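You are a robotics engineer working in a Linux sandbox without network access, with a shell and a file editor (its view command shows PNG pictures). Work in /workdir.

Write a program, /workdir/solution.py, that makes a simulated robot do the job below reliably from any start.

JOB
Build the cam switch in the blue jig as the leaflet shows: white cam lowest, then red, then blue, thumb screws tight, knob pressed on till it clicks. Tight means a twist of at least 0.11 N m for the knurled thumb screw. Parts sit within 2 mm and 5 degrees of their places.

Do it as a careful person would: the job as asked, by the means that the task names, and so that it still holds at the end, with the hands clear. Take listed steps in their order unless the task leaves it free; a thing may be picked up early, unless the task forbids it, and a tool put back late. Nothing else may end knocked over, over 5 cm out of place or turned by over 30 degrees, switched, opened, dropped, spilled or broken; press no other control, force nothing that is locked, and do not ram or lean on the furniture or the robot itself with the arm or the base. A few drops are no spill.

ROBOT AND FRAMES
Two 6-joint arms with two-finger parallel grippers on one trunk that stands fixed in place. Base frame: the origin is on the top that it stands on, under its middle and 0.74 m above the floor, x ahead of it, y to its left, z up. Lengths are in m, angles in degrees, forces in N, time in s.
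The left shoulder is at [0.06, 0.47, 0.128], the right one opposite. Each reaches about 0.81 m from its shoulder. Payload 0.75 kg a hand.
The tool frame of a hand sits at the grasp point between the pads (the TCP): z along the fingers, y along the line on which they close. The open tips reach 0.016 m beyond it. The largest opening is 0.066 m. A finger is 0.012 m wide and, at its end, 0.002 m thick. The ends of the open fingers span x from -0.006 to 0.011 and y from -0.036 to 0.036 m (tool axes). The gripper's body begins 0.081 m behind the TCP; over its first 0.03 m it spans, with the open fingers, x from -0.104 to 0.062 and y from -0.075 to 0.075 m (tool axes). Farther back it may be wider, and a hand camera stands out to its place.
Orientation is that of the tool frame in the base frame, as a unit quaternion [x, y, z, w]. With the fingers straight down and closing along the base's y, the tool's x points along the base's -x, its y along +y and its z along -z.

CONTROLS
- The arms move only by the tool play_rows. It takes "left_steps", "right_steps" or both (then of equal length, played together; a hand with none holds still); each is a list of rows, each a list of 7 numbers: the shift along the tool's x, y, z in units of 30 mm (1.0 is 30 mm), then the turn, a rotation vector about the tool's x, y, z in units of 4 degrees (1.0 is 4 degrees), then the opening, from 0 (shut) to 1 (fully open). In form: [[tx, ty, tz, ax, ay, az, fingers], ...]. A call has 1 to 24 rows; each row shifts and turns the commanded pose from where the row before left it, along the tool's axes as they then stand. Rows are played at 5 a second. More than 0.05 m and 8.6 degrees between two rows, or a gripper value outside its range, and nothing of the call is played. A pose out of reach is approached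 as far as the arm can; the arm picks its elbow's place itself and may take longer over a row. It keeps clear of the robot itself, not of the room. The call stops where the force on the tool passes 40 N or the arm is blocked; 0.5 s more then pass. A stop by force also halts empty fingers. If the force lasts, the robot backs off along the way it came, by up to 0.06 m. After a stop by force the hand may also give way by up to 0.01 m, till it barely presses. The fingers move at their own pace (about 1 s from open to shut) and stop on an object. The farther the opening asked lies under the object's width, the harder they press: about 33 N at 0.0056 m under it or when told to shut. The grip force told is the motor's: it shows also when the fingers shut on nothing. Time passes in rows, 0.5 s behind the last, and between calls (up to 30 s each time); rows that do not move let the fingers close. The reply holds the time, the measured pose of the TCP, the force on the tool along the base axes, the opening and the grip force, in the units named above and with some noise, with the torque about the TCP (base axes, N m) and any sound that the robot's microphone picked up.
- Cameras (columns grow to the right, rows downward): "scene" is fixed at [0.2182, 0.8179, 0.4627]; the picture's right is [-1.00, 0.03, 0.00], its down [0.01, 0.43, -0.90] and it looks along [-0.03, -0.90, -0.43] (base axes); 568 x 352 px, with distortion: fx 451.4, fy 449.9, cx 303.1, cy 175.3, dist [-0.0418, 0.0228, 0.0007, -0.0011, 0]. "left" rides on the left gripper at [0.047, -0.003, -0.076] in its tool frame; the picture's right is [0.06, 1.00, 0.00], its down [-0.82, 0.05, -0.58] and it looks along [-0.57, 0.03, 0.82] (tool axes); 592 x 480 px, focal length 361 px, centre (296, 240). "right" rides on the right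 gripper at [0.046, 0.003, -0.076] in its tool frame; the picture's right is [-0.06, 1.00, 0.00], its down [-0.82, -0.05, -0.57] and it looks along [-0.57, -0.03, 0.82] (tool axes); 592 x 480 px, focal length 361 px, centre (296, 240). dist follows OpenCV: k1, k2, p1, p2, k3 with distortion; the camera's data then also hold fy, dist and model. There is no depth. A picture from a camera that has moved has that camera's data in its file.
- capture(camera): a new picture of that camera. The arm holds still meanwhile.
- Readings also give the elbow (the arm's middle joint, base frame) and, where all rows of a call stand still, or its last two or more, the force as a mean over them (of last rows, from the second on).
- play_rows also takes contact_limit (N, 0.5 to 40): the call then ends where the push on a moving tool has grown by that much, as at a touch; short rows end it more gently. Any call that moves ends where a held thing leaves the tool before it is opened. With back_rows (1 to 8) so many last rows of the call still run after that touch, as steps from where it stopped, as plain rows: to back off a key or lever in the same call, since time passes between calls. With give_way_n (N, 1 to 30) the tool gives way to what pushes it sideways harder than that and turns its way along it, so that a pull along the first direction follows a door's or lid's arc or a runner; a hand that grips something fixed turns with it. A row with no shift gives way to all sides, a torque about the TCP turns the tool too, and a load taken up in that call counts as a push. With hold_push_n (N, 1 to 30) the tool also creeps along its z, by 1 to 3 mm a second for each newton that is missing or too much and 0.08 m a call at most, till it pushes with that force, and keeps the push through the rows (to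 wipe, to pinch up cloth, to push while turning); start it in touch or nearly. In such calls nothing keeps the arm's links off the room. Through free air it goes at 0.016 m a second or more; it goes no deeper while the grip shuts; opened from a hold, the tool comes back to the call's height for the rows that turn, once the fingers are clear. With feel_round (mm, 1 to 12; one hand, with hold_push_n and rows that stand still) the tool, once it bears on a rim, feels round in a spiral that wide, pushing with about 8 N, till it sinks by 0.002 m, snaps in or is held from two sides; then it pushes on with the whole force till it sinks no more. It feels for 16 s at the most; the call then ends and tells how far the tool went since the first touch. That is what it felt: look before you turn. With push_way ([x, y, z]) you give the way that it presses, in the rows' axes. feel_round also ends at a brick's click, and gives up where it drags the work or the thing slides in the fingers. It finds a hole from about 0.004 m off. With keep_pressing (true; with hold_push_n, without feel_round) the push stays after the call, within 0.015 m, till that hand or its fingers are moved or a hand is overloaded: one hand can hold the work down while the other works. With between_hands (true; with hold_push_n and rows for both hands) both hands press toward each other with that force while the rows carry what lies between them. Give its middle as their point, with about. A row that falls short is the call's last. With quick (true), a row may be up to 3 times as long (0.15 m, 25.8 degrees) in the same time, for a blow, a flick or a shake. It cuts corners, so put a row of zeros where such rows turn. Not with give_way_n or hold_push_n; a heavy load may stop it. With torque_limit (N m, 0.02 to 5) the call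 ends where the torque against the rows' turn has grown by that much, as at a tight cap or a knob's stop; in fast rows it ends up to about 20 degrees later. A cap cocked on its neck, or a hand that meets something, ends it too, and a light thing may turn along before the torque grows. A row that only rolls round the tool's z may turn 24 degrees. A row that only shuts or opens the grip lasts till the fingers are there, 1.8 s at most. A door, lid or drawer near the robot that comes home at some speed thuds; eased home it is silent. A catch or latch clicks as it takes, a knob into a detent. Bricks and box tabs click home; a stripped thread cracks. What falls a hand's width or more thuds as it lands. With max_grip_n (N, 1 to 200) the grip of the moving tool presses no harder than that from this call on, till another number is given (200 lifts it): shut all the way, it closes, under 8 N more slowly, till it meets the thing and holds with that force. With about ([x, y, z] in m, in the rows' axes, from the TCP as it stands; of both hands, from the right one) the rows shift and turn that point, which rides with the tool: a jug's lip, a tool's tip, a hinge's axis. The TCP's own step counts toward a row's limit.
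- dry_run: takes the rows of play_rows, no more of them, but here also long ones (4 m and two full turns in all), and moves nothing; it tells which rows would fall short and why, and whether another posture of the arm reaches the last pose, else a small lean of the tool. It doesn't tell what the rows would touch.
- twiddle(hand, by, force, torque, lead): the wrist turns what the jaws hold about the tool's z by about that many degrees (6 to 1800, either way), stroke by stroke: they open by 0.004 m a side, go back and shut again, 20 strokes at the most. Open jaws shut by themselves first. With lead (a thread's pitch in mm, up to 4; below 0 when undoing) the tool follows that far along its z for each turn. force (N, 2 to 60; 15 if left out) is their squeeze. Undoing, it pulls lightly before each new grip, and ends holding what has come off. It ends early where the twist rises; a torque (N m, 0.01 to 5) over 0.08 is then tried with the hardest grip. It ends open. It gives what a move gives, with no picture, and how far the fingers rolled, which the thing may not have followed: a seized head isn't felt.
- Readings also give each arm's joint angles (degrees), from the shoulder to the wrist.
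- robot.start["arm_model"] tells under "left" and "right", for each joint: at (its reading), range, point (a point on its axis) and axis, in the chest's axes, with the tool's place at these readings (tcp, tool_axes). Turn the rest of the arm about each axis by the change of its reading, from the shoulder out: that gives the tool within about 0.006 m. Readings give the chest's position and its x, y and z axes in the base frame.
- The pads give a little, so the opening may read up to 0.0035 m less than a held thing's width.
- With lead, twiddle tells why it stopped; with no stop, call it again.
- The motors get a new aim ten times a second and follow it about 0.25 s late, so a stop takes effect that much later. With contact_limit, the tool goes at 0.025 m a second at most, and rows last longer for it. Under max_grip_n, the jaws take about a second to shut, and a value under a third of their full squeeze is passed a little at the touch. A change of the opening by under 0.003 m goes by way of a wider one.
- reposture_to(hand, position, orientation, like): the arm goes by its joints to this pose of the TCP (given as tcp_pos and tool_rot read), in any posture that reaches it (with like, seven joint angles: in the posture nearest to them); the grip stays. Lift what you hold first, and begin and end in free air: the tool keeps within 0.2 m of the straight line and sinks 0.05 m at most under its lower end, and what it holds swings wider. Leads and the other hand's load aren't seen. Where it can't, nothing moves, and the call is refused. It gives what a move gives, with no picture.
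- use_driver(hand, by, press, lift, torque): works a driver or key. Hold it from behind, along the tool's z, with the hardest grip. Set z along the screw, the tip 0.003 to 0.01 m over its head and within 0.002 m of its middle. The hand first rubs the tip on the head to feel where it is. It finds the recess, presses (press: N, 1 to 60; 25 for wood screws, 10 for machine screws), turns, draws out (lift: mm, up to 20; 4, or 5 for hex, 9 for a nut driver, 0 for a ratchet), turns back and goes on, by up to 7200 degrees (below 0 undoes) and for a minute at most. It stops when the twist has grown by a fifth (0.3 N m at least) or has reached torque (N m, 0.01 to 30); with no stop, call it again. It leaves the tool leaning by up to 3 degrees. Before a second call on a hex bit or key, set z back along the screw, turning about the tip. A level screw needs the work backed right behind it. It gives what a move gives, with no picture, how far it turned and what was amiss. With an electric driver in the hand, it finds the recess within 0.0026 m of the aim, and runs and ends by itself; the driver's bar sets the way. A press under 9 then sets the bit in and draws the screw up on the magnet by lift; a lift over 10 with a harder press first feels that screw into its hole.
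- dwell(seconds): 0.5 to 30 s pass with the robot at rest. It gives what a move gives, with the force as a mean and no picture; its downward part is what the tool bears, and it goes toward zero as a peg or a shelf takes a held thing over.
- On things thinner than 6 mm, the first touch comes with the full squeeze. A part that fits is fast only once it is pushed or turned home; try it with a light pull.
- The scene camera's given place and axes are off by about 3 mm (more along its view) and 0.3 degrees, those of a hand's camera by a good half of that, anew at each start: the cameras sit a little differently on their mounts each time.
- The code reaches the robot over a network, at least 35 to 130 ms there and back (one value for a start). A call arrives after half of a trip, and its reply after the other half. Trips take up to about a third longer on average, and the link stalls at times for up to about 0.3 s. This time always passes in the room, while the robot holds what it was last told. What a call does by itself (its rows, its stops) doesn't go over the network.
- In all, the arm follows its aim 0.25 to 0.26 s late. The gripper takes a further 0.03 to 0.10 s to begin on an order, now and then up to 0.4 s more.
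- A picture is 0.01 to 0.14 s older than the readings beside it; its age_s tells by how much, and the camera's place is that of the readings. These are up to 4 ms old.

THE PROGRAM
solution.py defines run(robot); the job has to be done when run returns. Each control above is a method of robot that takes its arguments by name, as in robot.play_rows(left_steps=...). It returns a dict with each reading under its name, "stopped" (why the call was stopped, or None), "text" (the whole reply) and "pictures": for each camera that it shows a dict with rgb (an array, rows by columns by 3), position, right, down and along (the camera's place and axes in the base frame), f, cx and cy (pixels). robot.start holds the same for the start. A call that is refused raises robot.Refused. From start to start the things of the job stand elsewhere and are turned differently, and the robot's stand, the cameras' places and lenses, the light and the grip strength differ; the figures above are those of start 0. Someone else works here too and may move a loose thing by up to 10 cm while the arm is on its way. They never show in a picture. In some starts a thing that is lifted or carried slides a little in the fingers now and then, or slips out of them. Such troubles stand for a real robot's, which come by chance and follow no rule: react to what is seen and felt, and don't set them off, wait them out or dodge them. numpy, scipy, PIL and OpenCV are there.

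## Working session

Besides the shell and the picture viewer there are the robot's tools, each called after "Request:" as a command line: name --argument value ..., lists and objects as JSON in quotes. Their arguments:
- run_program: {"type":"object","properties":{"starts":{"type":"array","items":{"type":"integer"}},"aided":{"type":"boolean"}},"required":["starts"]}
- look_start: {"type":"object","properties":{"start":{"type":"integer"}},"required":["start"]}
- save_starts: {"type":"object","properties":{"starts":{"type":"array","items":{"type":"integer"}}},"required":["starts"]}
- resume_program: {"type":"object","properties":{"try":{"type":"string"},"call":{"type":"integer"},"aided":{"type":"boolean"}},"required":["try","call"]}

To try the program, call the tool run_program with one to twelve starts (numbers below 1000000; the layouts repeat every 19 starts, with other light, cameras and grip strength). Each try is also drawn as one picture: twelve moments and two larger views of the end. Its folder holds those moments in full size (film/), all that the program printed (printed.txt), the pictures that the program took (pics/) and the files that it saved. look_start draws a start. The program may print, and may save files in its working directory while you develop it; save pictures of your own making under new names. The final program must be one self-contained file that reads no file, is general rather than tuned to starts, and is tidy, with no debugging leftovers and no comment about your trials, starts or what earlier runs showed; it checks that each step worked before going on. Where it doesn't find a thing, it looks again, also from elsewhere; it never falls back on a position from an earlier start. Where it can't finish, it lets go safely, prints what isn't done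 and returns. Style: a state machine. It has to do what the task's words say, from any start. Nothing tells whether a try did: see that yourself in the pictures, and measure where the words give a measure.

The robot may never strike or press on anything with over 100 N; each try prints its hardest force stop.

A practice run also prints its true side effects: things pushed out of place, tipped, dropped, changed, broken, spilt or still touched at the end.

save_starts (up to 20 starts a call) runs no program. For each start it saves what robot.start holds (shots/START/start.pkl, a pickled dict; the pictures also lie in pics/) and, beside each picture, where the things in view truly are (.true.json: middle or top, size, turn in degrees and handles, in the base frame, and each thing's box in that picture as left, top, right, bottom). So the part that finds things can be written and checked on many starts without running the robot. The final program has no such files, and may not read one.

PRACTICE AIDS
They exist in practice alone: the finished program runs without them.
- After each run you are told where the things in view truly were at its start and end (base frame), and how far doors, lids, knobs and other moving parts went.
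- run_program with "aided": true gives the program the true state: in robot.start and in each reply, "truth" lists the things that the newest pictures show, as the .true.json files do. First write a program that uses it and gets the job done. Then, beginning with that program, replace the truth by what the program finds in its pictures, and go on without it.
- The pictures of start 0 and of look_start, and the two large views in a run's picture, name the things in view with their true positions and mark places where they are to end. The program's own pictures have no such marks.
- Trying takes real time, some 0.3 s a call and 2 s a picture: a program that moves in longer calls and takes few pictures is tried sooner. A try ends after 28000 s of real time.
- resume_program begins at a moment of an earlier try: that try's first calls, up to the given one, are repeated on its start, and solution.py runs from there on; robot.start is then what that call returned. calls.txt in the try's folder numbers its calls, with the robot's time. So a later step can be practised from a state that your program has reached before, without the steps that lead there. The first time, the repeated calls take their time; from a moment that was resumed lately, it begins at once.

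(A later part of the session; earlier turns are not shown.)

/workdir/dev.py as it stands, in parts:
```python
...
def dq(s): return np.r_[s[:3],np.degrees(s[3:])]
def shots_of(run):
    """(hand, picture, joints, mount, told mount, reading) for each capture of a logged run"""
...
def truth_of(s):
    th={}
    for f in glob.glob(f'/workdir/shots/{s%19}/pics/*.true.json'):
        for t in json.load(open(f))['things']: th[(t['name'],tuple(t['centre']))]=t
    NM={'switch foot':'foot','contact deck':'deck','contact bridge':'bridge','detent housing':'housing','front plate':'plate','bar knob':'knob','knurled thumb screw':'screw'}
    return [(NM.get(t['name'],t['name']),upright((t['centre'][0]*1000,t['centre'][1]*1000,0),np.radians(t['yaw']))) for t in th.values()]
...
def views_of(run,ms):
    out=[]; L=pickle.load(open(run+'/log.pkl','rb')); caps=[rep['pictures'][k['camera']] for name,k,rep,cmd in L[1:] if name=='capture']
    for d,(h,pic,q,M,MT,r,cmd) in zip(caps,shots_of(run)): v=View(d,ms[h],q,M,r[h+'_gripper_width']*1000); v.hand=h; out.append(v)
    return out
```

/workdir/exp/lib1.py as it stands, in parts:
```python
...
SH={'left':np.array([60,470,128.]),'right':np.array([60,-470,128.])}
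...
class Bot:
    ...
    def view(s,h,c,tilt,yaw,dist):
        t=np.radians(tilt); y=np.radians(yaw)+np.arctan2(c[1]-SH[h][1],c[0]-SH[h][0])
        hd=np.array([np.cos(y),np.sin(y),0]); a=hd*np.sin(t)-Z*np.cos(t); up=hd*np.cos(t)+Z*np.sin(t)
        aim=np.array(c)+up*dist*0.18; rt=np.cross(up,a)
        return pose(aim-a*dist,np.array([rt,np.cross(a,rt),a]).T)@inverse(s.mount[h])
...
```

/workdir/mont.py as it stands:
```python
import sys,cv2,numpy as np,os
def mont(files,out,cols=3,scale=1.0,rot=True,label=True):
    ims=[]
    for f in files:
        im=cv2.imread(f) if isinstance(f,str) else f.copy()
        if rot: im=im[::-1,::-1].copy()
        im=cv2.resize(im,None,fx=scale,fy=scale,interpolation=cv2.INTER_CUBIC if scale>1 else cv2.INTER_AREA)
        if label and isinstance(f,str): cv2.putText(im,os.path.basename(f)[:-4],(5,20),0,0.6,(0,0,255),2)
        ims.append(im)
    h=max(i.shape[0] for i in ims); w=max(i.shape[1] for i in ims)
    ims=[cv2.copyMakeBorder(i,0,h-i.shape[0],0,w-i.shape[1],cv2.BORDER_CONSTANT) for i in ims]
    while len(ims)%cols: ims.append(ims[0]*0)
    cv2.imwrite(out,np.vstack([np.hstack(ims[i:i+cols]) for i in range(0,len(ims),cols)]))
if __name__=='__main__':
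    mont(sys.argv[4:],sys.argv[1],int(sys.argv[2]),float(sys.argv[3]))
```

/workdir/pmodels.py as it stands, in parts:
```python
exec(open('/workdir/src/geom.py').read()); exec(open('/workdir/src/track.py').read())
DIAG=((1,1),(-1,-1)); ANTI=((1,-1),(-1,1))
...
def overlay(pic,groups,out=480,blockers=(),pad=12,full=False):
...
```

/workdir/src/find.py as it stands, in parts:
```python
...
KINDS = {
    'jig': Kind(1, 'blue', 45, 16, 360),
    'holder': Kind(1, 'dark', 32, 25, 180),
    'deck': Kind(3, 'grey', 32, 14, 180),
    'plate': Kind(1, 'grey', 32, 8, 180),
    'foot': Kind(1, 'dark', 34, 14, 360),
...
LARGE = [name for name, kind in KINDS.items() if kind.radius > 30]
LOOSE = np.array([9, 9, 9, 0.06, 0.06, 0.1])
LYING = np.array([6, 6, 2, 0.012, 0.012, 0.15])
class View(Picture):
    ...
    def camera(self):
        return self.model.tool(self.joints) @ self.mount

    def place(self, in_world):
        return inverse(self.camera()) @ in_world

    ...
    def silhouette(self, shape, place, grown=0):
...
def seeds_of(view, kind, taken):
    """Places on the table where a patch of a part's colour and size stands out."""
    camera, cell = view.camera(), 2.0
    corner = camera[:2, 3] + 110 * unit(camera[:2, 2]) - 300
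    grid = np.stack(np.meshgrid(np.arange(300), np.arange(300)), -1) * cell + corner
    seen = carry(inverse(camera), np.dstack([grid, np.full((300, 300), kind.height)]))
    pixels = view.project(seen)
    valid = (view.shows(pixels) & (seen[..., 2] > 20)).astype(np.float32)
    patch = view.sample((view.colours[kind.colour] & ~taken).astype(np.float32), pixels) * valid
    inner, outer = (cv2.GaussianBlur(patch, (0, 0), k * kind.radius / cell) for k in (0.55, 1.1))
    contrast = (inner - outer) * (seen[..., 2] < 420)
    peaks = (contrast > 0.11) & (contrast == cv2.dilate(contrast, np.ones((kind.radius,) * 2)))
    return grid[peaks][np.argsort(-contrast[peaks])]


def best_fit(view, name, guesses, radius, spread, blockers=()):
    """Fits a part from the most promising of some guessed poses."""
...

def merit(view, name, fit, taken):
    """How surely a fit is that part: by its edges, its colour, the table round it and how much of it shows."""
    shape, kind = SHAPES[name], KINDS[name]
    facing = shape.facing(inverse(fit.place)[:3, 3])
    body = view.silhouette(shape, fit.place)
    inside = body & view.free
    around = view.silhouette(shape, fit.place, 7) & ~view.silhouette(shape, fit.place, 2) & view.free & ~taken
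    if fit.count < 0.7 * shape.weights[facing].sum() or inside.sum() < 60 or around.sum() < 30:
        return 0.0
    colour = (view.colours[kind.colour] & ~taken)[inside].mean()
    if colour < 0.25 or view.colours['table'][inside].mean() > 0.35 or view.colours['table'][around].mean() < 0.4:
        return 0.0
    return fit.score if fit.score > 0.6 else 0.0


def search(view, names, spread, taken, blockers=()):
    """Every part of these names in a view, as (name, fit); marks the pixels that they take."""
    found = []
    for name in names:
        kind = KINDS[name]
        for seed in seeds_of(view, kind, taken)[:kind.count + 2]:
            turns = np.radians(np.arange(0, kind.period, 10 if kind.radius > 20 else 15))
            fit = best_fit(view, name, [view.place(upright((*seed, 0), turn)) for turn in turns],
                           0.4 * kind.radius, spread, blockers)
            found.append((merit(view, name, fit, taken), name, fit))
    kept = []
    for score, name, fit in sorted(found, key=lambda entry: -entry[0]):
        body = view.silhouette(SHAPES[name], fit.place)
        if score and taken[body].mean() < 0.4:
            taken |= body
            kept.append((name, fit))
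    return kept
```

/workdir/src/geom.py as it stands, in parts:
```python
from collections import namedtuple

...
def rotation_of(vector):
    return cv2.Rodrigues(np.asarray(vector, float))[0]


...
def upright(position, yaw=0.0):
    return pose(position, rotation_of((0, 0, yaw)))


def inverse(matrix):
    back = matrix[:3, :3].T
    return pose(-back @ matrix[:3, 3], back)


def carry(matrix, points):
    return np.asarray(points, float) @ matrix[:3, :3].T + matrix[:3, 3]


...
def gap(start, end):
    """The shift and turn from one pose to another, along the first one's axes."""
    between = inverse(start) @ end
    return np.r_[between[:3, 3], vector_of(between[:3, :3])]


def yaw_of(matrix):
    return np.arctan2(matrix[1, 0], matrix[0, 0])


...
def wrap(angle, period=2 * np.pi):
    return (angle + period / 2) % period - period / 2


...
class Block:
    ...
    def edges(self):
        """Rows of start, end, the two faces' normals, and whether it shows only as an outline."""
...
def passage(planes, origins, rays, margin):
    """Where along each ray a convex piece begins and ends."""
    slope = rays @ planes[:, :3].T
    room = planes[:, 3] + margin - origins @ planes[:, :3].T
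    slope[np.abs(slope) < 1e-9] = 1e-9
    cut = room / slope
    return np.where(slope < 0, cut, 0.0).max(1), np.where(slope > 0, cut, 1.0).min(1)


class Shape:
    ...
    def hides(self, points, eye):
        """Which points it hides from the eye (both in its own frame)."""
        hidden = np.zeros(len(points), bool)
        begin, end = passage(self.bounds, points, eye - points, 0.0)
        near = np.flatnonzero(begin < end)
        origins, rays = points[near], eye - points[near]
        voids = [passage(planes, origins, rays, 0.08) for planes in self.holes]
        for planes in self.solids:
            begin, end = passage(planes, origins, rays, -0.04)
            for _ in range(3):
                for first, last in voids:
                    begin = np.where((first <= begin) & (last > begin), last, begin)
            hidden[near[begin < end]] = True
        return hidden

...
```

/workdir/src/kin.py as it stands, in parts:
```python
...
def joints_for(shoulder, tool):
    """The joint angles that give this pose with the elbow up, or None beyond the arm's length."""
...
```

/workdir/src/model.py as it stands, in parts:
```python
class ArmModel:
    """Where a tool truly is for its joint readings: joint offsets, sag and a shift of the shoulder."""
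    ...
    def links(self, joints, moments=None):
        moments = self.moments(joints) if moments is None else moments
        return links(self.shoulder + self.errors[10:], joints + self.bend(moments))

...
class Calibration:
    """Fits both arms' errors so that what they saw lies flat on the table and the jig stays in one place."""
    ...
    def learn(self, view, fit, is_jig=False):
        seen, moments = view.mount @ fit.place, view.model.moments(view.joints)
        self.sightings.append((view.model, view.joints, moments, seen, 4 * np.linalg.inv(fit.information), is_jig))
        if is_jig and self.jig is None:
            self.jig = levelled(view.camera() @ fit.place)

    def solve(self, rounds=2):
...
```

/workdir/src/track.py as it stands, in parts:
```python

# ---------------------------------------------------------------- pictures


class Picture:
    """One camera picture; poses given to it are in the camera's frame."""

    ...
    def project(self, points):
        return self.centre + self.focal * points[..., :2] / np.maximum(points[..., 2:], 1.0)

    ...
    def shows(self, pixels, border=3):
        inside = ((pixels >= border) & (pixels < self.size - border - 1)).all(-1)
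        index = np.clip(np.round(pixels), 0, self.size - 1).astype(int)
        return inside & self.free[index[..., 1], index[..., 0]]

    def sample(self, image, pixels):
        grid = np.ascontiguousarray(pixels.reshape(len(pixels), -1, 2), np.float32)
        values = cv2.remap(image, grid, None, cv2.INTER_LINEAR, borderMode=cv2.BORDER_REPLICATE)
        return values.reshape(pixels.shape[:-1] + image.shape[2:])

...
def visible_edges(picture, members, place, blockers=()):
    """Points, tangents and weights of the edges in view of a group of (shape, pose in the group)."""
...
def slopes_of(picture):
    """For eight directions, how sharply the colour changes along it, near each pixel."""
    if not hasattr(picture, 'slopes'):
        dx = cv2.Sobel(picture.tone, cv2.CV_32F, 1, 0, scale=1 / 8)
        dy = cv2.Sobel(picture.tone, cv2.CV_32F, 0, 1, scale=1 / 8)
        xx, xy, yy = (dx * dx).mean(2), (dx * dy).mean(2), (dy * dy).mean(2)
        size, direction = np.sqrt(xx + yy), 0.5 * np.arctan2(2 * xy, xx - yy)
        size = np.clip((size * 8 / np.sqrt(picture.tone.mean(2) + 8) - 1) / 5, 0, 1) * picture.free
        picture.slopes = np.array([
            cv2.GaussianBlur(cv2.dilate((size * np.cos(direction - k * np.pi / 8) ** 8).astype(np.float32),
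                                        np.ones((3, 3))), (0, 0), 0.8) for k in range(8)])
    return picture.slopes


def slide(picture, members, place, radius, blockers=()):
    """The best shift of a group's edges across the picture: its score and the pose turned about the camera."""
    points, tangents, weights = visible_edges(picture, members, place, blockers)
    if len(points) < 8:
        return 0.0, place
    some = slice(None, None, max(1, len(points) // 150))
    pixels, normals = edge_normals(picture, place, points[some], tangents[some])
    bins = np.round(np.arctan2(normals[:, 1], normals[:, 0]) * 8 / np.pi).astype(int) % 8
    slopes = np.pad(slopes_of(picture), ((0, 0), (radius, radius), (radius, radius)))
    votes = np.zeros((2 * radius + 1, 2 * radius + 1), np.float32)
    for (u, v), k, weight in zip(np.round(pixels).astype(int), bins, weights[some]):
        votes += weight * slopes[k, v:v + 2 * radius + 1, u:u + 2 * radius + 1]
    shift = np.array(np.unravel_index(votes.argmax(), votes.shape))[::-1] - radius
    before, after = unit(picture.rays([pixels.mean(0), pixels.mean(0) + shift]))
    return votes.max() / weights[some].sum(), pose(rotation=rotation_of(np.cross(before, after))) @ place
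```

View /workdir/v/f3.png

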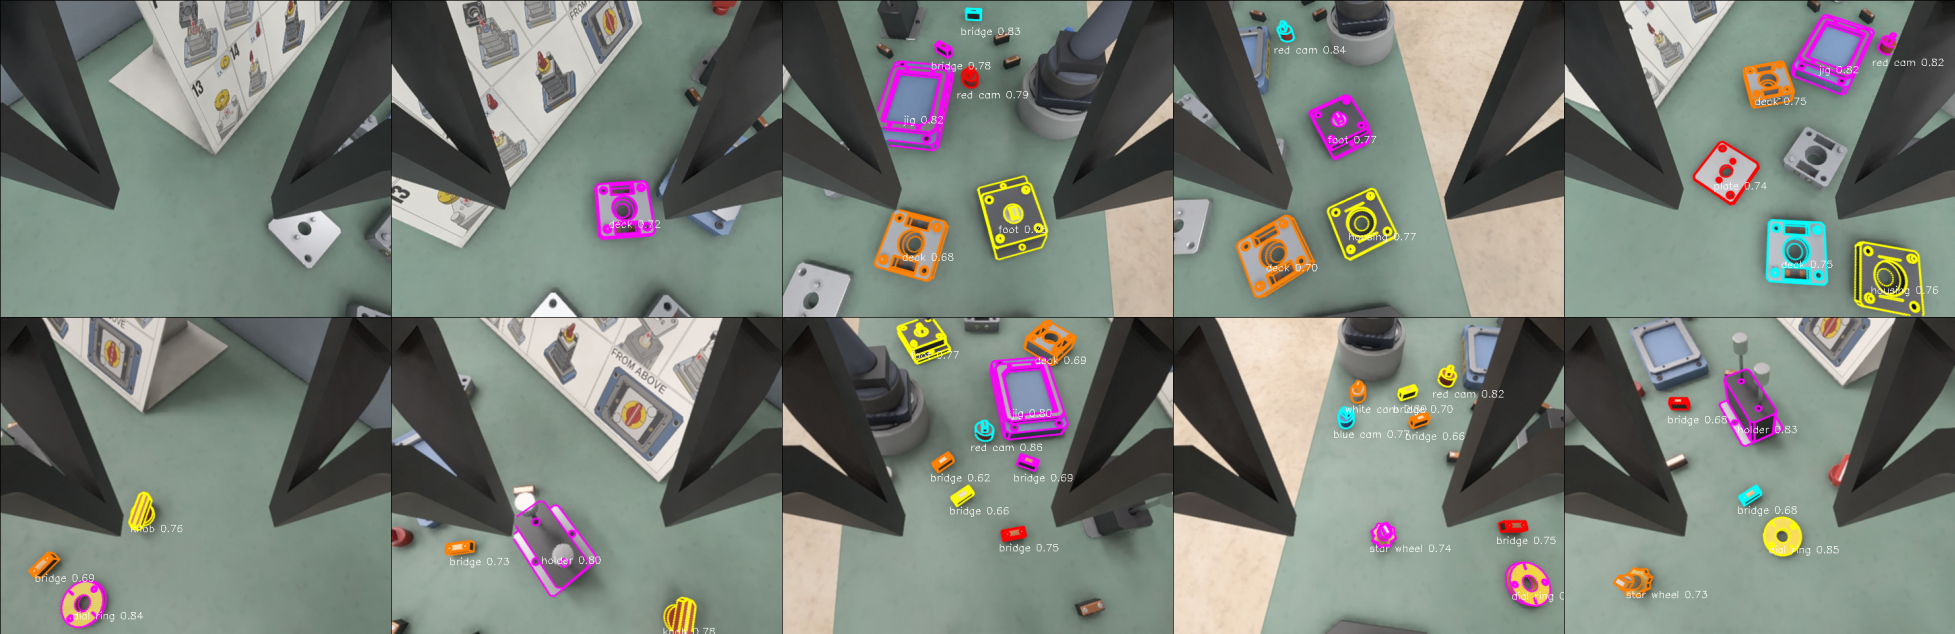

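```bash
cd /workdir; python - <<'E'
s=open('src/geom.py').read()
s=s.replace('''    slope = rays @ planes[:, :3].T
    room = planes[:, 3] + margin - origins @ planes[:, :3].T
    slope[np.abs(slope) < 1e-9] = 1e-9
    cut = room / slope
    return np.where(slope < 0, cut, 0.0).max(1), np.where(slope > 0, cut, 1.0).min(1)''','''    slope = planes[:, :3] @ rays.T + 1e-11
    cut = (planes[:, 3:] + margin - planes[:, :3] @ origins.T) / slope
    return np.where(slope < 0, cut, 0.0).max(0), np.where(slope > 0, cut, 1.0).min(0)''')
s=s.replace('''    return cv2.Rodrigues(np.asarray(vector, float))[0]
''','''    x, y, z = map(float, vector)
    angle = math.sqrt(x * x + y * y + z * z) + 1e-30
    cross = np.array([[0, -z, y], [z, 0, -x], [-y, x, 0]]) / angle
    return np.eye(3) + math.sin(angle) * cross + (1 - math.cos(angle)) * cross @ cross
''').replace('from collections','import math\nfrom collections')
s=s.replace('''        origins, rays = points[near], eye - points[near]
''','''        if not len(near):
            return hidden
        origins, rays = points[near], eye - points[near]
''')
open('src/geom.py','w').write(s)
s=open('src/track.py').read()
s=s.replace('''        picture.slopes = np.array([
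            cv2.GaussianBlur(cv2.dilate((size * np.cos(direction - k * np.pi / 8) ** 8).astype(np.float32),
                                        np.ones((3, 3))), (0, 0), 0.8) for k in range(8)])
''','''        picture.sharp = size
        layers = [np.square(np.square(np.square(np.cos(direction - k * np.pi / 8)))) * size for k in range(8)]
        layers = [cv2.GaussianBlur(cv2.dilate(layer.astype(np.float32), np.ones((3, 3))), (0, 0), 0.8) for layer in layers]
        picture.slopes = np.pad(layers, ((0, 0), (MARGIN, MARGIN), (MARGIN, MARGIN)))
''')
s=s.replace('''    slopes = np.pad(slopes_of(picture), ((0, 0), (radius, radius), (radius, radius)))
''','''    slopes, radius = slopes_of(picture), min(radius, MARGIN)
''').replace("zip(np.round(pixels).astype(int), bins","zip(np.round(pixels).astype(int) + MARGIN - radius, bins")
s=s.replace('''# ---------------------------------------------------------------- pictures

''','''# ---------------------------------------------------------------- pictures

MARGIN = 80

''')
open('src/track.py','w').write(s)
s=open('src/find.py').read()
a=s.index('def merit'); b=s.index('def search')
s=s[:a]+'''def explained(view, shape, place):
    """The share of the sharp pixels on a part that lie at its edges."""
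    points = visible_edges(view, [(shape, np.eye(4))], place)[0]
    near = np.zeros(view.free.shape, np.uint8)
    for u, v in np.round(view.project(carry(place, points))).astype(int):
        cv2.circle(near, (u, v), 3, 1, -1)
    slopes_of(view)
    sharp = view.sharp * view.silhouette(shape, place, 2)
    return float((sharp * near).sum() / (sharp.sum() + 1e-6))


def merit(view, name, fit, taken):
    """How surely a fit is that part: by its edges, its colour, the table round it and how much of it shows."""
    shape, kind = SHAPES[name], KINDS[name]
    facing = shape.facing(inverse(fit.place)[:3, 3])
    inside = view.silhouette(shape, fit.place) & view.free
    around = view.silhouette(shape, fit.place, 7) & ~view.silhouette(shape, fit.place, 2) & view.free & ~taken
    if fit.count < 0.7 * shape.weights[facing].sum() or inside.sum() < 60 or around.sum() < 30:
        return 0.0
    colour = (view.colours[kind.colour] & ~taken)[inside].mean()
    STATS.append((view,name,fit,fit.score,explained(view, shape, fit.place),colour,view.colours['table'][inside].mean(),view.colours['table'][around].mean(),fit.count/shape.weights[facing].sum()))
    if colour < 0.25 or view.colours['table'][inside].mean() > 0.35 or view.colours['table'][around].mean() < 0.4:
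        return 0.0
    sure = fit.score * explained(view, shape, fit.place)
    return sure if sure > 0.5 else 0.0


STATS=[]
'''+s[b:]
open('src/find.py','w').write(s)
s=open('_a.py').read()
s=s.replace("    ims=[]\n","""    good=[(max(g,key=lambda e:e[2])) for g in G]; ST=[]
    for v,n,ft,*x in STATS:
        W=v.camera()@ft.place; ok=any(m==n and np.linalg.norm(P[:2,3]-W[:2,3])<8 and abs(wrap(yaw_of(P)-yaw_of(W),np.radians(KINDS[n].period)))<.2 for m,P,_ in good); ST.append((n,ok,s,V.index(v),*W[:2,3],*x))
    STATS.clear(); pickle.dump(ST,open(f'/tmp/st{s}.pkl','wb')); pickle.dump([(g[0],g[1]) for g in good]+[('errors',[m.errors for m in ms.values()])],open(f'/tmp/map{s}.pkl','wb'))
    ims=[]
""")
open('_a.py','w').write(s)
E
export OMP_NUM_THREADS=1 OPENBLAS_NUM_THREADS=1; (python _a.py 0 1 2 6 7 8 > /tmp/a1.txt 2>&1 &  python _a.py 3 4 5 10 11 13 > /tmp/a2.txt 2>&1; wait); cat /tmp/a1.txt /tmp/a2.txt
cat > _b.py <<'E'
import pickle,glob,numpy as np
np.set_printoptions(linewidth=200,suppress=True,precision=2)
S=sum((pickle.load(open(f,'rb')) for f in glob.glob('/tmp/st*.pkl')),[])
for n in sorted({x[0] for x in S}):
    a=np.array([x[6:] for x in S if x[0]==n and x[1]]); b=np.array([x[2:] for x in S if x[0]==n and not x[1]])
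    print(n,len(a),'p3',np.percentile(np.c_[a,a[:,0]*a[:,1]],3,axis=0),'med',np.median(a,0),'tab97',np.percentile(a[:,3],97).round(2))
    if len(b):
        b=b[(b[:,6]>.2)&(b[:,8]>.3)&(b[:,7]<.4)]; b=b[np.argsort(-b[:,4]*b[:,5])][:3]
        for x in b: print('      false',x,(x[4]*x[5]).round(2))
E
python _b.py
```

```text
START 0 28 13
   deck  | [   2. -158.] dy0 0.73(0) housing0.59(0) | [ 174. -191.] dy0 0.72(-0) 0.74(0) | [  89. -302.] dy1 0.70(0) 0.69(0)
   foot  | [182. -92.] dy-0 plate0.71(-0) 0.78(-0) 0.79(-180) 0.82(0)
   white cam  | [255.  -6.] dy4 0.75(4) 0.82(0) 0.82(10) 0.79(3)
   bridge  | [189. 169.] dy-1 0.89(0) 0.86(-1) 0.70(-0) | [201. 111.] dy1 0.77(0) 0.70(-0) | [265.  67.] dy2 0.68(2) 0.79(0) | [157. 243.] dy1 0.82(1) 0.82(0) 0.72(-0) | [144. 162.] dy-0 0.78(0) 0.66(-1) | [206. -23.] dy1 0.72(-0) 0.80(0) 0.77(3) | [197. -50.] dy0 0.61(0) | [165. -51.] dy0 0.57(0)
START 1 26 12
   deck  | [ -25. -196.] dy-0 0.67(-0) 0.68(0) | [ 170. -295.] dy-0 0.73(0) 0.70(0)
   plate  | [ 244. -135.] dy0 deck0.68(-2) 0.70(0) deck0.70(-2) | [  42. -285.] dy-1 0.84(0) 0.75(0)
START 2 27 11
   blue cam  | [297. 171.] dy0 0.84(-1) 0.82(0) 0.83(3) 0.89(0) | [141.  39.] dy0 0.58(0)
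   bridge  | [215. 241.] dy-1 0.82(-0) 0.91(0) 0.87(-1) 0.73(-1) | [218. 154.] dy-0 0.91(0) 0.77(-0) | [258.  51.] dy0 0.73(0) | [154. 221.] dy0 0.92(0) 0.70(-1) | [116. 162.] dy-0 0.80(0) 0.77(0) | [117. 100.] dy-0 0.72(1) 0.73(-0) 0.84(0) | [ 129. -117.] dy0 0.55(0)
START 6 28 14
   blue cam  | [157. 184.] dy1 0.83(2) 0.84(0) | [144.  39.] dy0 0.56(0) | [147. -73.] dy0 0.61(0)
   bridge  | [176. 115.] dy-0 0.81(0) 0.82(0) 0.73(-1) | [236. 132.] dy-0 0.79(0) 0.77(0) 0.77(1) | [291. 111.] dy-0 0.74(1) 0.82(0) 0.80(-0) 0.77(2) | [266.  34.] dy-1 0.74(0) 0.80(0) | [ 62. 249.] dy-0 0.86(0) 0.76(1) 0.85(-0) | [195.  69.] dy-2 0.74(-0) 0.82(0) 0.73(-0) 0.78(1) | [  29. -150.] dy0 0.58(0)
START 7 30 12
   deck  | [ 164. -271.] dy-1 0.73(-0) 0.74(0) | [ 149. -169.] dy0 0.74(0) 0.77(0) | [  36. -203.] dy-0 0.73(0) housing0.63(0)
   blue cam  | [172. 222.] dy-2 0.80(-2) 0.82(-2) 0.82(0) | [72. 35.] dy0 0.52(0)
START 8 27 12
   blue cam  | [301. 230.] dy-1 0.85(-0) 0.86(0) | [84. 33.] dy0 0.52(0)
   bridge  | [165. 120.] dy-1 0.83(0) 0.72(1) 0.82(-1) 0.67(-1) | [213. 138.] dy-0 0.74(0) 0.67(-1) | [250.  61.] dy-0 0.68(0) | [151. 180.] dy-3 0.81(-1) 0.82(0) 0.63(-2) | [95. 74.] dy-1 0.61(-1) 0.82(0) 0.73(-0) 0.80(-3) | [ 125. -137.] dy0 0.57(0) | [202.  88.] dy-2 0.83(0) 0.69(-2)
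START 3 37 15
   blue cam  | [ -18. -131.] dy-8 0.75(0) | [161. -40.] dy0 0.55(0) 0.54(54) | [223. -33.] dy0 0.56(0)
   bridge  | [ 197. -254.] dy0 0.69(0) 0.75(0) 0.68(-1) | [169. -85.] dy2 0.73(1) 0.78(0) 0.69(2) 0.68(3) | [ 133. -169.] dy0 0.83(0) 0.77(0) | [  84. -119.] dy0 0.66(-1) 0.66(0) | [ 64. -72.] dy0 0.62(0) 0.69(0)
START 4 27 12
   deck  | [ 221. -173.] dy-1 0.73(0) 0.78(0) | [ 142. -318.] dy-1 0.74(0)
   plate 
   housing  | [ 234. -303.] dy-1 0.66(-0) 0.73(0) | [  10. -145.] dy0 0.62(0)
   blue cam  | [219. 258.] dy1 0.79(2) 0.82(-1) 0.82(0) 0.75(5) | [135. -79.] dy0 0.59(0)
   bridge  | [181. 138.] dy-1 0.80(0) 0.78(2) 0.70(-0) | [153. 112.] dy-3 0.76(-2) 0.75(-1) 0.78(0) 0.70(-3) | [259. 102.] dy-1 0.74(-0) 0.74(0) 0.73(-2) | [114. 235.] dy-2 0.73(-1) 0.73(0) | [41. 62.] dy-4 0.56(-4) 0.62(0) | [211. 104.] dy-1 0.75(0) | [-101.  211.] dy0 0.53(0)
START 5 35 13
   bridge  | [ 175. -219.] dy2 0.67(1) 0.79(0) | [ 418. -160.] dy0 0.56(0) | [133. -95.] dy-0 0.70(-2) 0.77(0) 0.66(-1) | [ 187. -112.] dy3 0.67(2) 0.76(0) 0.69(3) 0.72(2) | [  78. -200.] dy0 0.84(0) 0.65(0) | [ 147. -180.] dy1 0.80(0) 0.68(1) | [  54. -137.] dy1 0.70(0) 0.67(-0) | [134.  32.] dy0 0.56(0)
START 10 38 15
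START 11 36 14
   blue cam  | [ 136. -118.] dy0 0.89(1) 0.89(1) 0.92(0) | [215. -37.] dy0 0.56(0)
   bridge  | [341. 152.] dy0 0.58(0) | [ 268. -214.] dy-0 0.87(0) 0.80(1) | [153. -66.] dy-0 0.79(0) 0.85(0) 0.72(-1) | [  98. -171.] dy-1 0.86(0) 0.76(0) | [  81. -251.] dy-0 0.81(0) 0.78(-1) 0.80(0) | [ 84. -69.] dy-0 0.73(0) | [  65. -134.] dy-0 0.69(0) 0.74(0) | [330.  93.] dy0 0.57(0)
START 13 36 16
   bridge  | [279. -71.] dy0 0.50(0) | [162. -50.] dy-1 0.70(-0) 0.83(0) 0.67(-1) 0.81(2) | [ 99. -25.] dy2 0.83(0) 0.67(1) 0.82(2) | [165.  -7.] dy-2 0.78(0) 0.72(-3) | [ 104. -171.] dy-0 0.82(0) 0.66(-1) | [208. 168.] dy0 0.60(0) | [-13.  81.] dy-0 0.83(0)
blue cam 41 p3 [0.53 0.88 0.71 0.   0.46 0.85 0.51] med [0.83 0.94 0.89 0.01 1.   1.  ] tab97 0.02
      false [  4.     0.   218.12 248.91   0.79   0.94   0.95   0.     1.     1.  ] 0.75
      false [  3.     9.   159.74 -31.46   0.54   0.97   0.69   0.01   0.46   1.  ] 0.52
      false [ 11.     6.   152.3   73.41   0.55   0.95   0.79   0.     0.39   1.  ] 0.52
bridge 246 p3 [0.56 0.93 0.45 0.04 0.54 0.78 0.53] med [0.75 0.99 0.65 0.23 1.   1.  ] tab97 0.44
      false [ 13.     4.   216.61  -5.74   0.81   0.96   0.41   0.04   0.99   0.75] 0.78
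      false [  3.     2.   258.95 -71.54   0.79   0.99   0.61   0.38   1.     0.73] 0.78
      false [  3.     4.   259.26 -72.41   0.77   1.     0.59   0.35   1.     1.  ] 0.77
deck 65 p3 [0.61 0.81 0.42 0.03 0.75 0.74 0.53] med [0.73 0.91 0.65 0.05 1.   0.99] tab97 0.11
      false [   1.      9.    242.64 -135.92    0.7     0.95    0.58    0.08    0.98    1.  ] 0.66
      false [   1.      3.    245.12 -136.51    0.68    0.93    0.68    0.05    1.      0.95] 0.63
      false [   0.      2.    294.68 -180.      0.61    0.9     0.41    0.24    1.      0.92] 0.55
dial ring 27 p3 [0.82 0.94 0.71 0.   0.97 0.94 0.78] med [0.89 0.96 0.88 0.02 0.99 1.  ] tab97 0.05
foot 36 p3 [0.67 0.9  0.63 0.03 0.73 0.75 0.61] med [0.79 0.96 0.82 0.09 1.   1.  ] tab97 0.17
      false [  0.     8.   184.83 -90.92   0.79   0.97   0.83   0.08   0.67   1.  ] 0.77
      false [ 11.     3.   336.96 115.73   0.61   0.82   0.45   0.17   1.     0.98] 0.5
      false [ 10.     5.   273.49 117.11   0.58   0.86   0.39   0.23   0.94   0.98] 0.49
holder 30 p3 [0.47 0.62 0.36 0.02 0.9  0.74 0.3 ] med [0.79 0.77 0.62 0.13 0.97 1.  ] tab97 0.26
      false [  11.      1.    628.63 -207.77    0.35    0.91    0.92    0.07    0.48    0.71] 0.32
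      false [  0.     8.   170.59 -70.3    0.46   0.68   0.43   0.31   0.34   1.  ] 0.31
      false [ 11.     1.   528.6  -99.52   0.33   0.93   0.93   0.06   0.43   0.7 ] 0.31
housing 26 p3 [0.62 0.87 0.6  0.05 1.   0.72 0.56] med [0.76 0.95 0.86 0.11 1.   0.99] tab97 0.18
      false [ 11.     8.   158.01 183.51   0.66   0.86   0.4    0.05   1.     1.  ] 0.57
      false [  6.     9.   292.01 -39.94   0.57   0.96   0.8    0.11   0.79   1.  ] 0.55
      false [ 13.     8.   228.32 190.15   0.62   0.88   0.42   0.04   1.     1.  ] 0.55
jig 45 p3 [0.67 0.87 0.55 0.   0.62 0.73 0.6 ] med [0.82 0.91 0.62 0.01 0.95 1.  ] tab97 0.02
      false [  4.     6.   103.73  10.01   0.47   0.71   0.35   0.2    0.72   0.9 ] 0.33
      false [  5.     9.   187.83 -53.32   0.43   0.73   0.37   0.15   0.62   1.  ] 0.31
      false [ 13.     2.   200.98  81.56   0.34   0.57   0.46   0.22   0.94   0.73] 0.19
knob 23 p3 [0.68 0.95 0.65 0.   0.98 0.77 0.67] med [0.79 0.98 0.74 0.01 1.   1.  ] tab97 0.03
      false [  6.     8.   179.26  30.3    0.43   0.98   0.49   0.33   0.9    0.98] 0.43
      false [ 13.     7.    38.61 -97.14   0.42   0.99   0.42   0.34   1.     1.  ] 0.41
      false [  8.     5.   304.55 132.55   0.42   0.97   0.52   0.31   1.     1.  ] 0.41
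plate 18 p3 [0.69 0.6  0.57 0.03 0.73 0.72 0.41] med [0.78 0.95 0.91 0.04 1.   0.94] tab97 0.07
      false [  2.     4.   262.84 -67.89   0.77   0.87   0.7    0.04   0.75   1.  ] 0.68
      false [ 10.     5.    44.83 139.09   0.72   0.87   0.55   0.08   0.75   1.  ] 0.62
      false [  0.     4.   183.06 -88.11   0.71   0.87   0.71   0.03   0.61   1.  ] 0.61
red cam 37 p3 [0.7  0.91 0.66 0.   0.85 0.94 0.65] med [0.83 0.96 0.78 0.   1.   1.  ] tab97 0.01
      false [  10.      9.    281.93 -273.33    0.56    0.96    0.76    0.07    0.68    1.  ] 0.54
      false [  0.     6.   -13.81 254.55   0.56   0.95   0.75   0.     0.54   1.01] 0.53
      false [  11.      9.    322.86 -211.09    0.56    0.93    0.83    0.01    0.81    1.11] 0.52
star wheel 20 p3 [0.72 0.88 0.4  0.01 0.98 0.88 0.66] med [0.79 0.95 0.59 0.05 1.   1.  ] tab97 0.11
      false [  13.      9.    170.08 -231.36    0.44    0.98    0.89    0.      0.33    0.96] 0.43
      false [  2.     6.   145.32 313.29   0.42   0.92   0.81   0.08   0.34   1.03] 0.39
      false [  11.      7.    120.9  -303.49    0.4     0.94    0.87    0.07    0.33    1.01] 0.38
white cam 48 p3 [0.72 0.89 0.69 0.03 0.68 0.84 0.66] med [0.8  0.94 0.86 0.12 1.   1.  ] tab97 0.25
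      false [  1.     0.   306.11 303.27   0.64   0.93   0.36   0.02   0.74   1.  ] 0.59
      false [  7.     0.   275.12 288.11   0.6    0.93   0.38   0.01   0.72   1.  ] 0.55
      false [  0.     6.    43.14 -59.34   0.61   0.89   0.93   0.04   0.35   0.89] 0.55
```

```bash
cd /workdir; python - <<'E'
s=open('src/find.py').read()
a=s.index('def explained'); b=s.index('def search')
s=s[:a]+'''def merit(view, name, fit, taken):
    """How surely a fit is that part: by its edges, its colour, the table round it and how much of it shows."""
    shape, kind = SHAPES[name], KINDS[name]
    facing = shape.facing(inverse(fit.place)[:3, 3])
    inside = view.silhouette(shape, fit.place) & view.free
    around = view.silhouette(shape, fit.place, 7) & ~view.silhouette(shape, fit.place, 2) & view.free & ~taken
    if fit.score < 0.6 or fit.count < 0.65 * shape.weights[facing].sum() or inside.sum() < 60 or around.sum() < 30:
        return 0.0
    table = view.colours['table']
    if (view.colours[kind.colour] & ~taken)[inside].mean() < 0.3 or table[inside].mean() > 0.5 or table[around].mean() < 0.45:
        return 0.0
    return (fit.score - 0.5) * fit.count


'''+s[b:]
s=s.replace("kept.append((name, fit))","kept.append((name, fit, score))").replace("as (name, fit);","as (name, fit, merit);")
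open('src/find.py','w').write(s)
E
cat > _a.py <<'E'
from dev import *
import time
for s in map(int,sys.argv[1:]):
    ms={'left':ArmModel(1),'right':ArmModel(-1)}; c=Calibration(list(ms.values())); V=views_of(f'runs/009_start{s}',ms)[:10]; t=time.time()
    F=[];TK=[]
    for v in V:
        tk=np.zeros(v.free.shape,bool); f=search(v,LARGE,LOOSE,tk); F.append(f); TK.append(tk)
        for n,ft,_ in f: c.learn(v,ft,n=='jig')
        c.solve()
    t1=time.time()
    for v,f,tk in zip(V,F,TK): f+=search(v,[n for n in KINDS if n not in LARGE],LYING,tk,[(SHAPES[n],ft.place) for n,ft,_ in f])
    G=[]
    for v,f in zip(V,F):
        for n,ft,m in f:
            W=v.camera()@ft.place
            for g in G:
                if np.linalg.norm(g[0][1][:2,3]-W[:2,3])<13: g.append((n,W,m,ft.score)); break
            else: G.append([(n,W,m,ft.score)])
    print('START',s,round(t1-t),round(time.time()-t1))
    T=truth_of(s)
    for n in KINDS:
        gs=[g for g in G if max(g,key=lambda e:e[2])[0]==n]
        bad=len(gs)!=KINDS[n].count; txt=''
        for g in gs:
            b=max(g,key=lambda e:e[2]); ys=[np.degrees(wrap(yaw_of(e[1])-yaw_of(b[1]),np.radians(KINDS[n].period))) for e in g]
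            tt=[P for m,P in T if m==n and np.linalg.norm(P[:2,3]-b[1][:2,3])<15]; dy=np.degrees(wrap(yaw_of(tt[0])-yaw_of(b[1]),np.radians(KINDS[n].period))) if tt else 0
            bad|=any(e[0]!=n for e in g) or max(np.abs(ys))>12 or abs(dy)>12
            txt+=f" | {b[1][:2,3].round()} "+' '.join(f"{'' if e[0]==n else e[0]}{e[2]:.0f}{'' if abs(y)<12 else '(%d)'%y}" for e,y in zip(g,ys))
        if bad: print('  ',n,txt)
    good=[(max(g,key=lambda e:e[2])) for g in G]
    pickle.dump([(g[0],g[1]) for g in good]+[('errors',[m.errors for m in ms.values()])],open(f'/tmp/map{s}.pkl','wb'))
    ims=[]
    for v,f in zip(V,F):
        im=overlay(v,[([(SHAPES[n],I)],ft.place) for n,ft,_ in f] or [([(SHAPES['bridge'],I)],I)],full=True,out=592)[56:-56]
        for n,ft,_ in f: p=v.size-v.project(ft.place[:3,3]); cv2.putText(im,f'{n} {ft.score:.2f}',(int(p[0])-20,int(p[1])+25),0,.5,(255,255,255),1)
        ims.append(im)
    mont(ims[::2]+ims[1::2],f'v/f{s}.png',5,.66,rot=False)
E
export OMP_NUM_THREADS=1 OPENBLAS_NUM_THREADS=1; (python _a.py 0 1 2 6 7 8 > /tmp/a1.txt 2>&1 &  python _a.py 3 4 5 10 11 13 > /tmp/a2.txt 2>&1; wait); cat /tmp/a1.txt /tmp/a2.txt
```

```text
START 0 27 11
   foot  | [184. -91.] plate102 237 205 218
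   bridge  | [156. 245.] 44 47 35 32 | [189. 170.] 41 58 54 31 | [201. 113.] 40 47 30 | [265.  67.] 27 41 43 | [144. 163.] 38 24 | [204. -25.] 32 46 41 47 | [197. -50.] 17
START 1 26 12
   blue cam  | [249. 249.] 53 59 62 | [145. -75.] 14
START 2 26 10
START 6 27 13
   deck  | [ 243. -147.] 168 plate60 220 | [ 178. -233.] 184 222 | [   4. -170.] 165 251
   blue cam  | [156. 183.] 51 33 54 | [147. -73.] 16
START 7 29 13
   deck  | [ 164. -272.] 152 219 | [  36. -203.] 190 housing103 | [ 149. -170.] 189 251
START 8 30 12
   deck  | [  21. -139.] 100 plate69 | [ 144. -163.] 246 plate67 | [  77. -307.] 172
   blue cam  | [301. 230.] 50 53 | [143. -81.] 15
START 3 36 14
START 4 28 11
   deck  | [ 222. -173.] 207 253 | [ 142. -318.] 211
   housing  | [ 234. -303.] 124 172 | [  10. -145.] 87
START 5 34 13
START 10 36 16
START 11 40 14
   deck  | [337. 123.] foot77 251 | [158. 184.] 206 260 | [155. 296.] 213 250
START 13 36 14
```

View /workdir/v/f4.png

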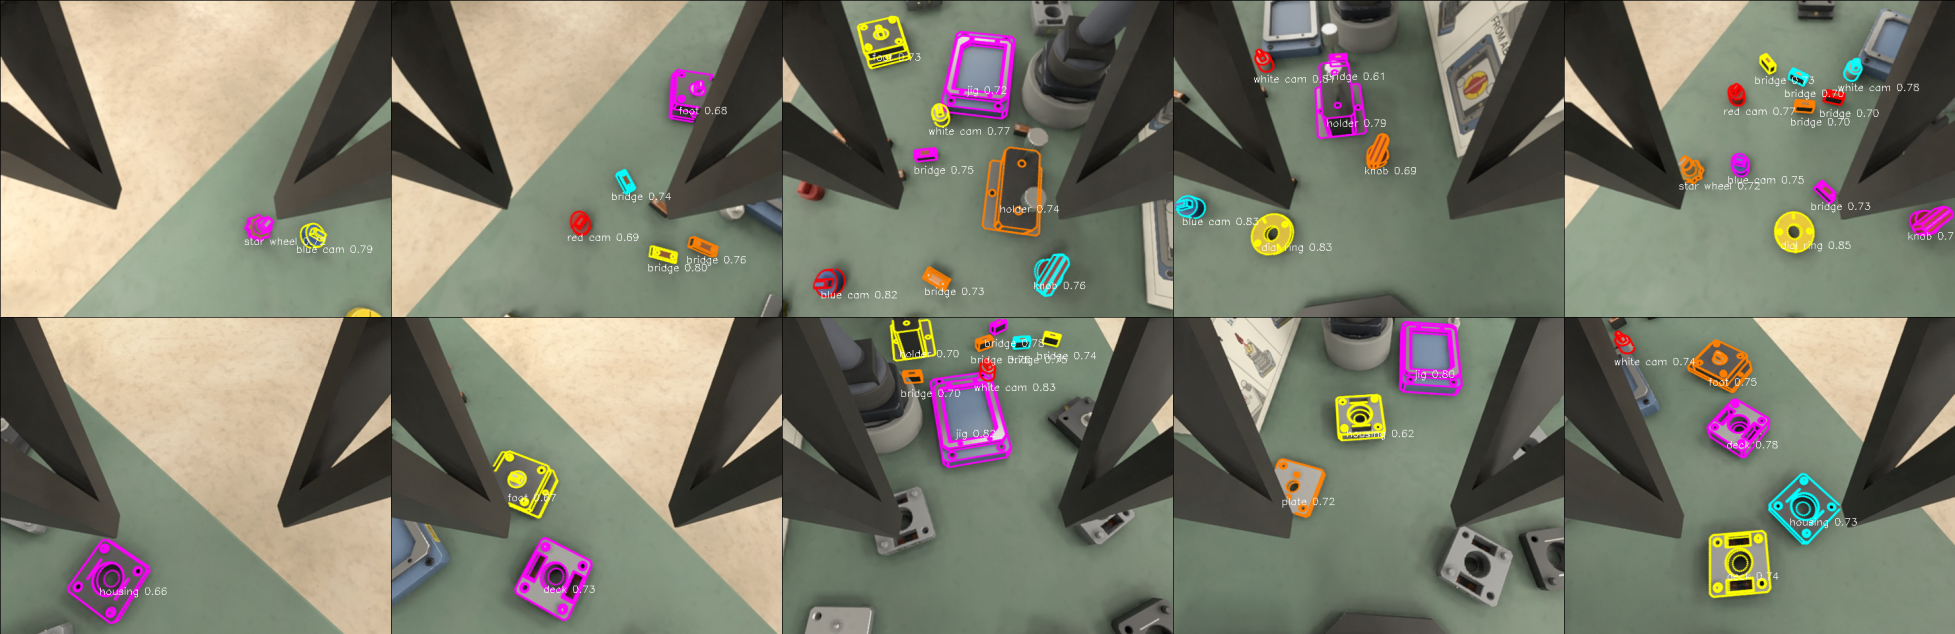

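```bash
cd /workdir; cat > _b.py <<'E'
from dev import *
s=4; M=pickle.load(open(f'/tmp/map{s}.pkl','rb')); ms={'left':ArmModel(1),'right':ArmModel(-1)}; ms['left'].errors,ms['right'].errors=M[-1][1]
V=views_of(f'runs/009_start{s}',ms); v=V[7]; tk=np.zeros(v.free.shape,bool)
for n in ('deck','housing'):
  for seed in seeds_of(v,KINDS[n],tk):
    f=best_fit(v,n,[v.place(upright((*seed,0),t)) for t in np.radians(np.arange(0,180,10))],13,LOOSE); print(n,seed,f.score,(v.camera()@f.place)[:3,3],merit(v,n,f,tk))
mont([np.dstack([v.colours[k]*255]*3).astype(np.uint8) for k in ('table','grey','dark')]+[v.rgb[...,::-1]],'v/a.png',4,.8)
E
python _b.py
```

```text
deck [  1.53 -31.37] 0.21913071679417606 [ 15.42 -28.04   1.8 ] 0.0
deck [ -46.47 -243.37] 0.41487252191205604 [ -56.44 -248.29   -3.44] 0.0
deck [-130.47 -105.37] 0.3913624757417098 [-146.42  -77.01  -10.1 ] 0.0
deck [-190.47   -1.37] 0.21535912501303564 [-162.79  -26.13   13.96] 0.0
deck [-132.47   -7.37] 0.3244585905416986 [-134.72  -23.11    1.12] 0.0
deck [   1.53 -149.37] 0.7796713991016482 [   9.97 -145.      1.13] 246.46428053381092
deck [ 131.53 -311.37] 0.7249813985764523 [ 142.74 -316.19    0.56] 202.1821530511514
deck [137.53  32.63] 0.40567893444329106 [121.39  37.29   4.93] 0.0
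deck [ 217.53 -295.37] 0.4809967721596952 [ 224.45 -301.71    3.53] 0.0
deck [135.53 -53.37] 0.3313248219834274 [122.27 -53.74 -10.59] 0.0
housing [ 217.53 -297.37] 0.4562661863469696 [ 234.82 -302.41   -1.56] 0.0
housing [-34.47 -21.37] 0.32734480339425764 [-24.06 -12.43  11.52] 0.0
housing [  11.53 -149.37] 0.6155552163021091 [   9.89 -145.19    5.27] 85.6059579289263
housing [ 143.53 -315.37] 0.5833060690072771 [ 142.15 -316.31    5.56] 0.0
housing [  37.53 -375.37] 0.16539794695190863 [  26.59 -383.75   -9.43] 0.0
```

View /workdir/v/a.png

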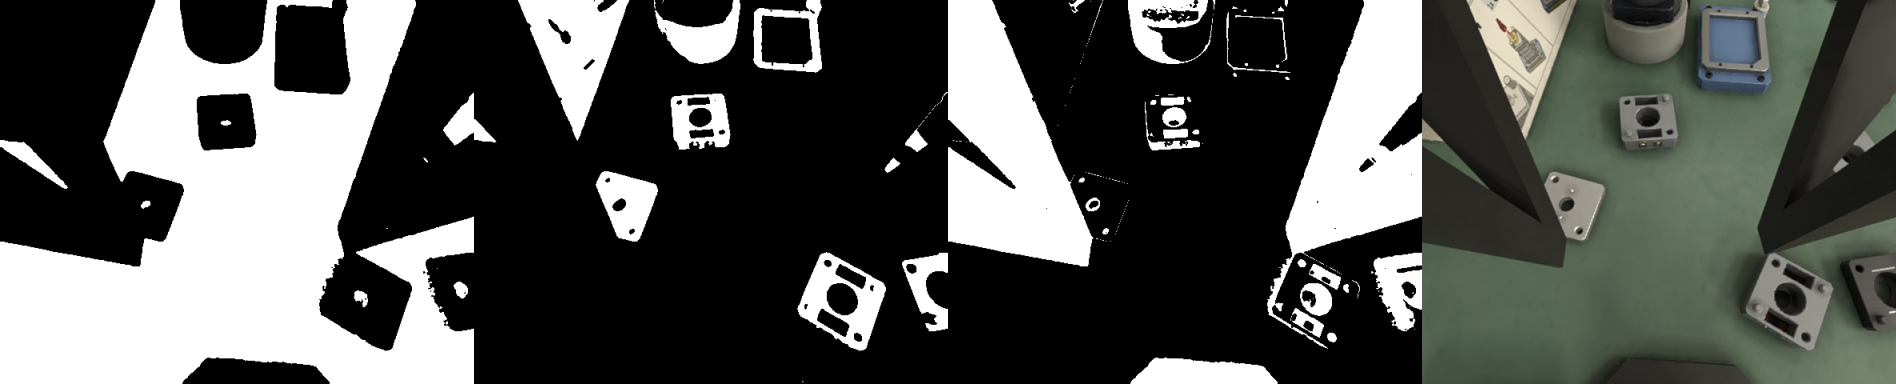

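```bash
cd /workdir; df -h /workdir | tail -1; du -sh runs; cat runs/009_start3/pics/019_left.json; python - <<'E'
s=open('src/find.py').read()
s=s.replace('''    contrast = (inner - outer) * (seen[..., 2] < 420)
''','''    table = view.sample(view.colours['table'].astype(np.float32), pixels) * valid
    green, shown = (cv2.GaussianBlur(layer, (0, 0), 1.4 * kind.radius / cell) for layer in (table, valid))
    contrast = (inner - outer) * (seen[..., 2] < 420) * (green > 0.4 * shown)
''').replace('[:kind.count + 2]','[:kind.count + 5]').replace('contrast > 0.11','contrast > 0.1')
open('src/find.py','w').write(s)
from dev import *
for h,pic,q,M,MT,r,cmd in shots_of('runs/009_start3')[8:16]:
    print(h,dq(gap(links(SH[h],q)[0],pic.told@inverse(MT))),np.degrees(joints_for(SH[h],pic.told@inverse(MT))-q),np.degrees(q-joints_for(SH[h],cmd)))
E
export OMP_NUM_THREADS=1 OPENBLAS_NUM_THREADS=1; (python _a.py 0 1 2 6 7 8 > /tmp/a1.txt 2>&1 &  python _a.py 3 4 5 10 11 13 > /tmp/a2.txt 2>&1; wait); cat /tmp/a1.txt /tmp/a2.txt
```

```text
/dev/vda        252G  2.2G   80G   3% /
596M	runs
{"position": [0.173, 0.0626, 0.238], "right": [0.9423, 0.3347, 0.0054], "down": [0.2707, -0.7713, 0.576], "along": [0.197, -0.5414, -0.8174], "f": 360.9, "cx": 296.0, "cy": 240.0, "age_s": 0.119}left [ 0.69 -0.1   0.41  0.02  0.03  0.  ] [ 0.02 -0.12  0.15 -0.02  0.01  0.02] [-0.35 -1.14  1.14 -0.08 -0.29 -0.41]
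right [-0.28 -0.5   0.14  0.05 -0.06 -0.01] [-0.08  0.03  0.01 -0.05 -0.1  -0.09] [-0.1   0.01  0.61 -0.34 -0.03 -0.01]
left [ 0.53  0.09 -0.09 -0.05 -0.02 -0.01] [-0.01 -0.13  0.19  0.05 -0.07 -0.02] [-0.18 -0.66  0.75  0.31 -0.15 -0.31]
left [ 0.35  0.31 -0.03 -0.05 -0.02  0.  ] [ 0.02 -0.09  0.14  0.05 -0.07  0.01] [-0.17 -0.87  0.21  0.3  -0.06 -0.33]
left [ 0.53 -0.05 -0.01 -0.05  0.03  0.01] [-0.03 -0.08  0.13  0.05 -0.02 -0.04] [-0.12 -0.5  -0.34  0.31  0.12 -0.32]
left [ 0.37  0.01 -0.36 -0.02 -0.02  0.01] [-0.02 -0.1   0.08  0.03 -0.   -0.03] [-0.14  0.83 -0.01  0.21 -0.19  0.24]
left [ 0.84  0.14  0.1  -0.1  -0.02  0.05] [ 0.03 -0.17  0.29  0.09 -0.19  0.03] [ 0.06  0.27 -0.05  0.12 -0.04 -0.55]
left [ 0.26  0.33 -0.23 -0.   -0.05  0.07] [ 0.04 -0.09  0.1   0.   -0.06  0.11] [-0.25 -0.56  0.23  0.61  0.04 -0.14]
START 0 39 14
   foot  | [183. -90.] plate102 237 204 219
   bridge  | [153. 246.] 44 47 34 32 | [185. 168.] 42 58 54 29 | [199. 114.] 41 47 31 | [265.  67.] 27 41 43 | [142. 163.] 38 24 | [202. -24.] 32 46 41 47 | [196. -48.] 16
START 1 37 14
   blue cam  | [253. 252.] 54 60 64 | [151. -71.] 14
   bridge  | [188. 259.] 43 51 | [241. 177.] 49 32 38 | [183.  82.] 48 46 28 38 41 | [179. 218.] 57 36 | [198. 254.] 46 27 | [170.  19.] 43 27 37 33 44 34 | [224.  29.] 42 38 37 30 | [180.  67.] 33
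START 2 38 13
   bridge  | [216. 239.] 47 61 41 34 | [218. 154.] 51 40 | [115.  99.] 44 30 35 45 | [255.  48.] 30 41 51 | [155. 220.] 53 30 | [116. 162.] 45 41 | [250. -25.] 16
START 6 40 15
   deck  | [ 241. -146.] 168 plate60 219 | [ 177. -233.] 184 222 | [   3. -170.] 165 251
   blue cam  | [155. 181.] 51 33 54 | [144. -73.] 16
START 7 46 12
   deck  | [ 165. -273.] 152 plate55 224 | [  37. -202.] 190 281 | [ 150. -171.] 189 250
START 8 40 14
   deck  | [  21. -143.] 100 plate69 246 | [ 144. -162.] plate40(-89) 246 plate67 | [  78. -305.] 219 172
   blue cam  | [301. 230.] 50 52 | [142. -80.] 14
START 3 52 17
START 4 38 12
   deck  | [ 222. -173.] 207 255 | [  10. -144.] housing67 247 | [ 143. -317.] 202 211
START 5 45 15
   foot  | [114.  -1.] 160 198 162 82(-179)
START 10 47 17
START 11 45 17
   bridge  | [ 269. -211.] 50 64 44 | [152. -65.] 44 46 33 50 35 | [ 84. -70.] 49 33 36 | [  98. -171.] 47 35 | [  81. -251.] 43 42 36 | [  66. -134.] 29 35 | [94. 43.] 20
START 13 45 15
   jig  | [198.  67.] 298 444 402 | [190.  49.] 118
   blue cam  | [120. -77.] 51 51 35(-12) 50
```

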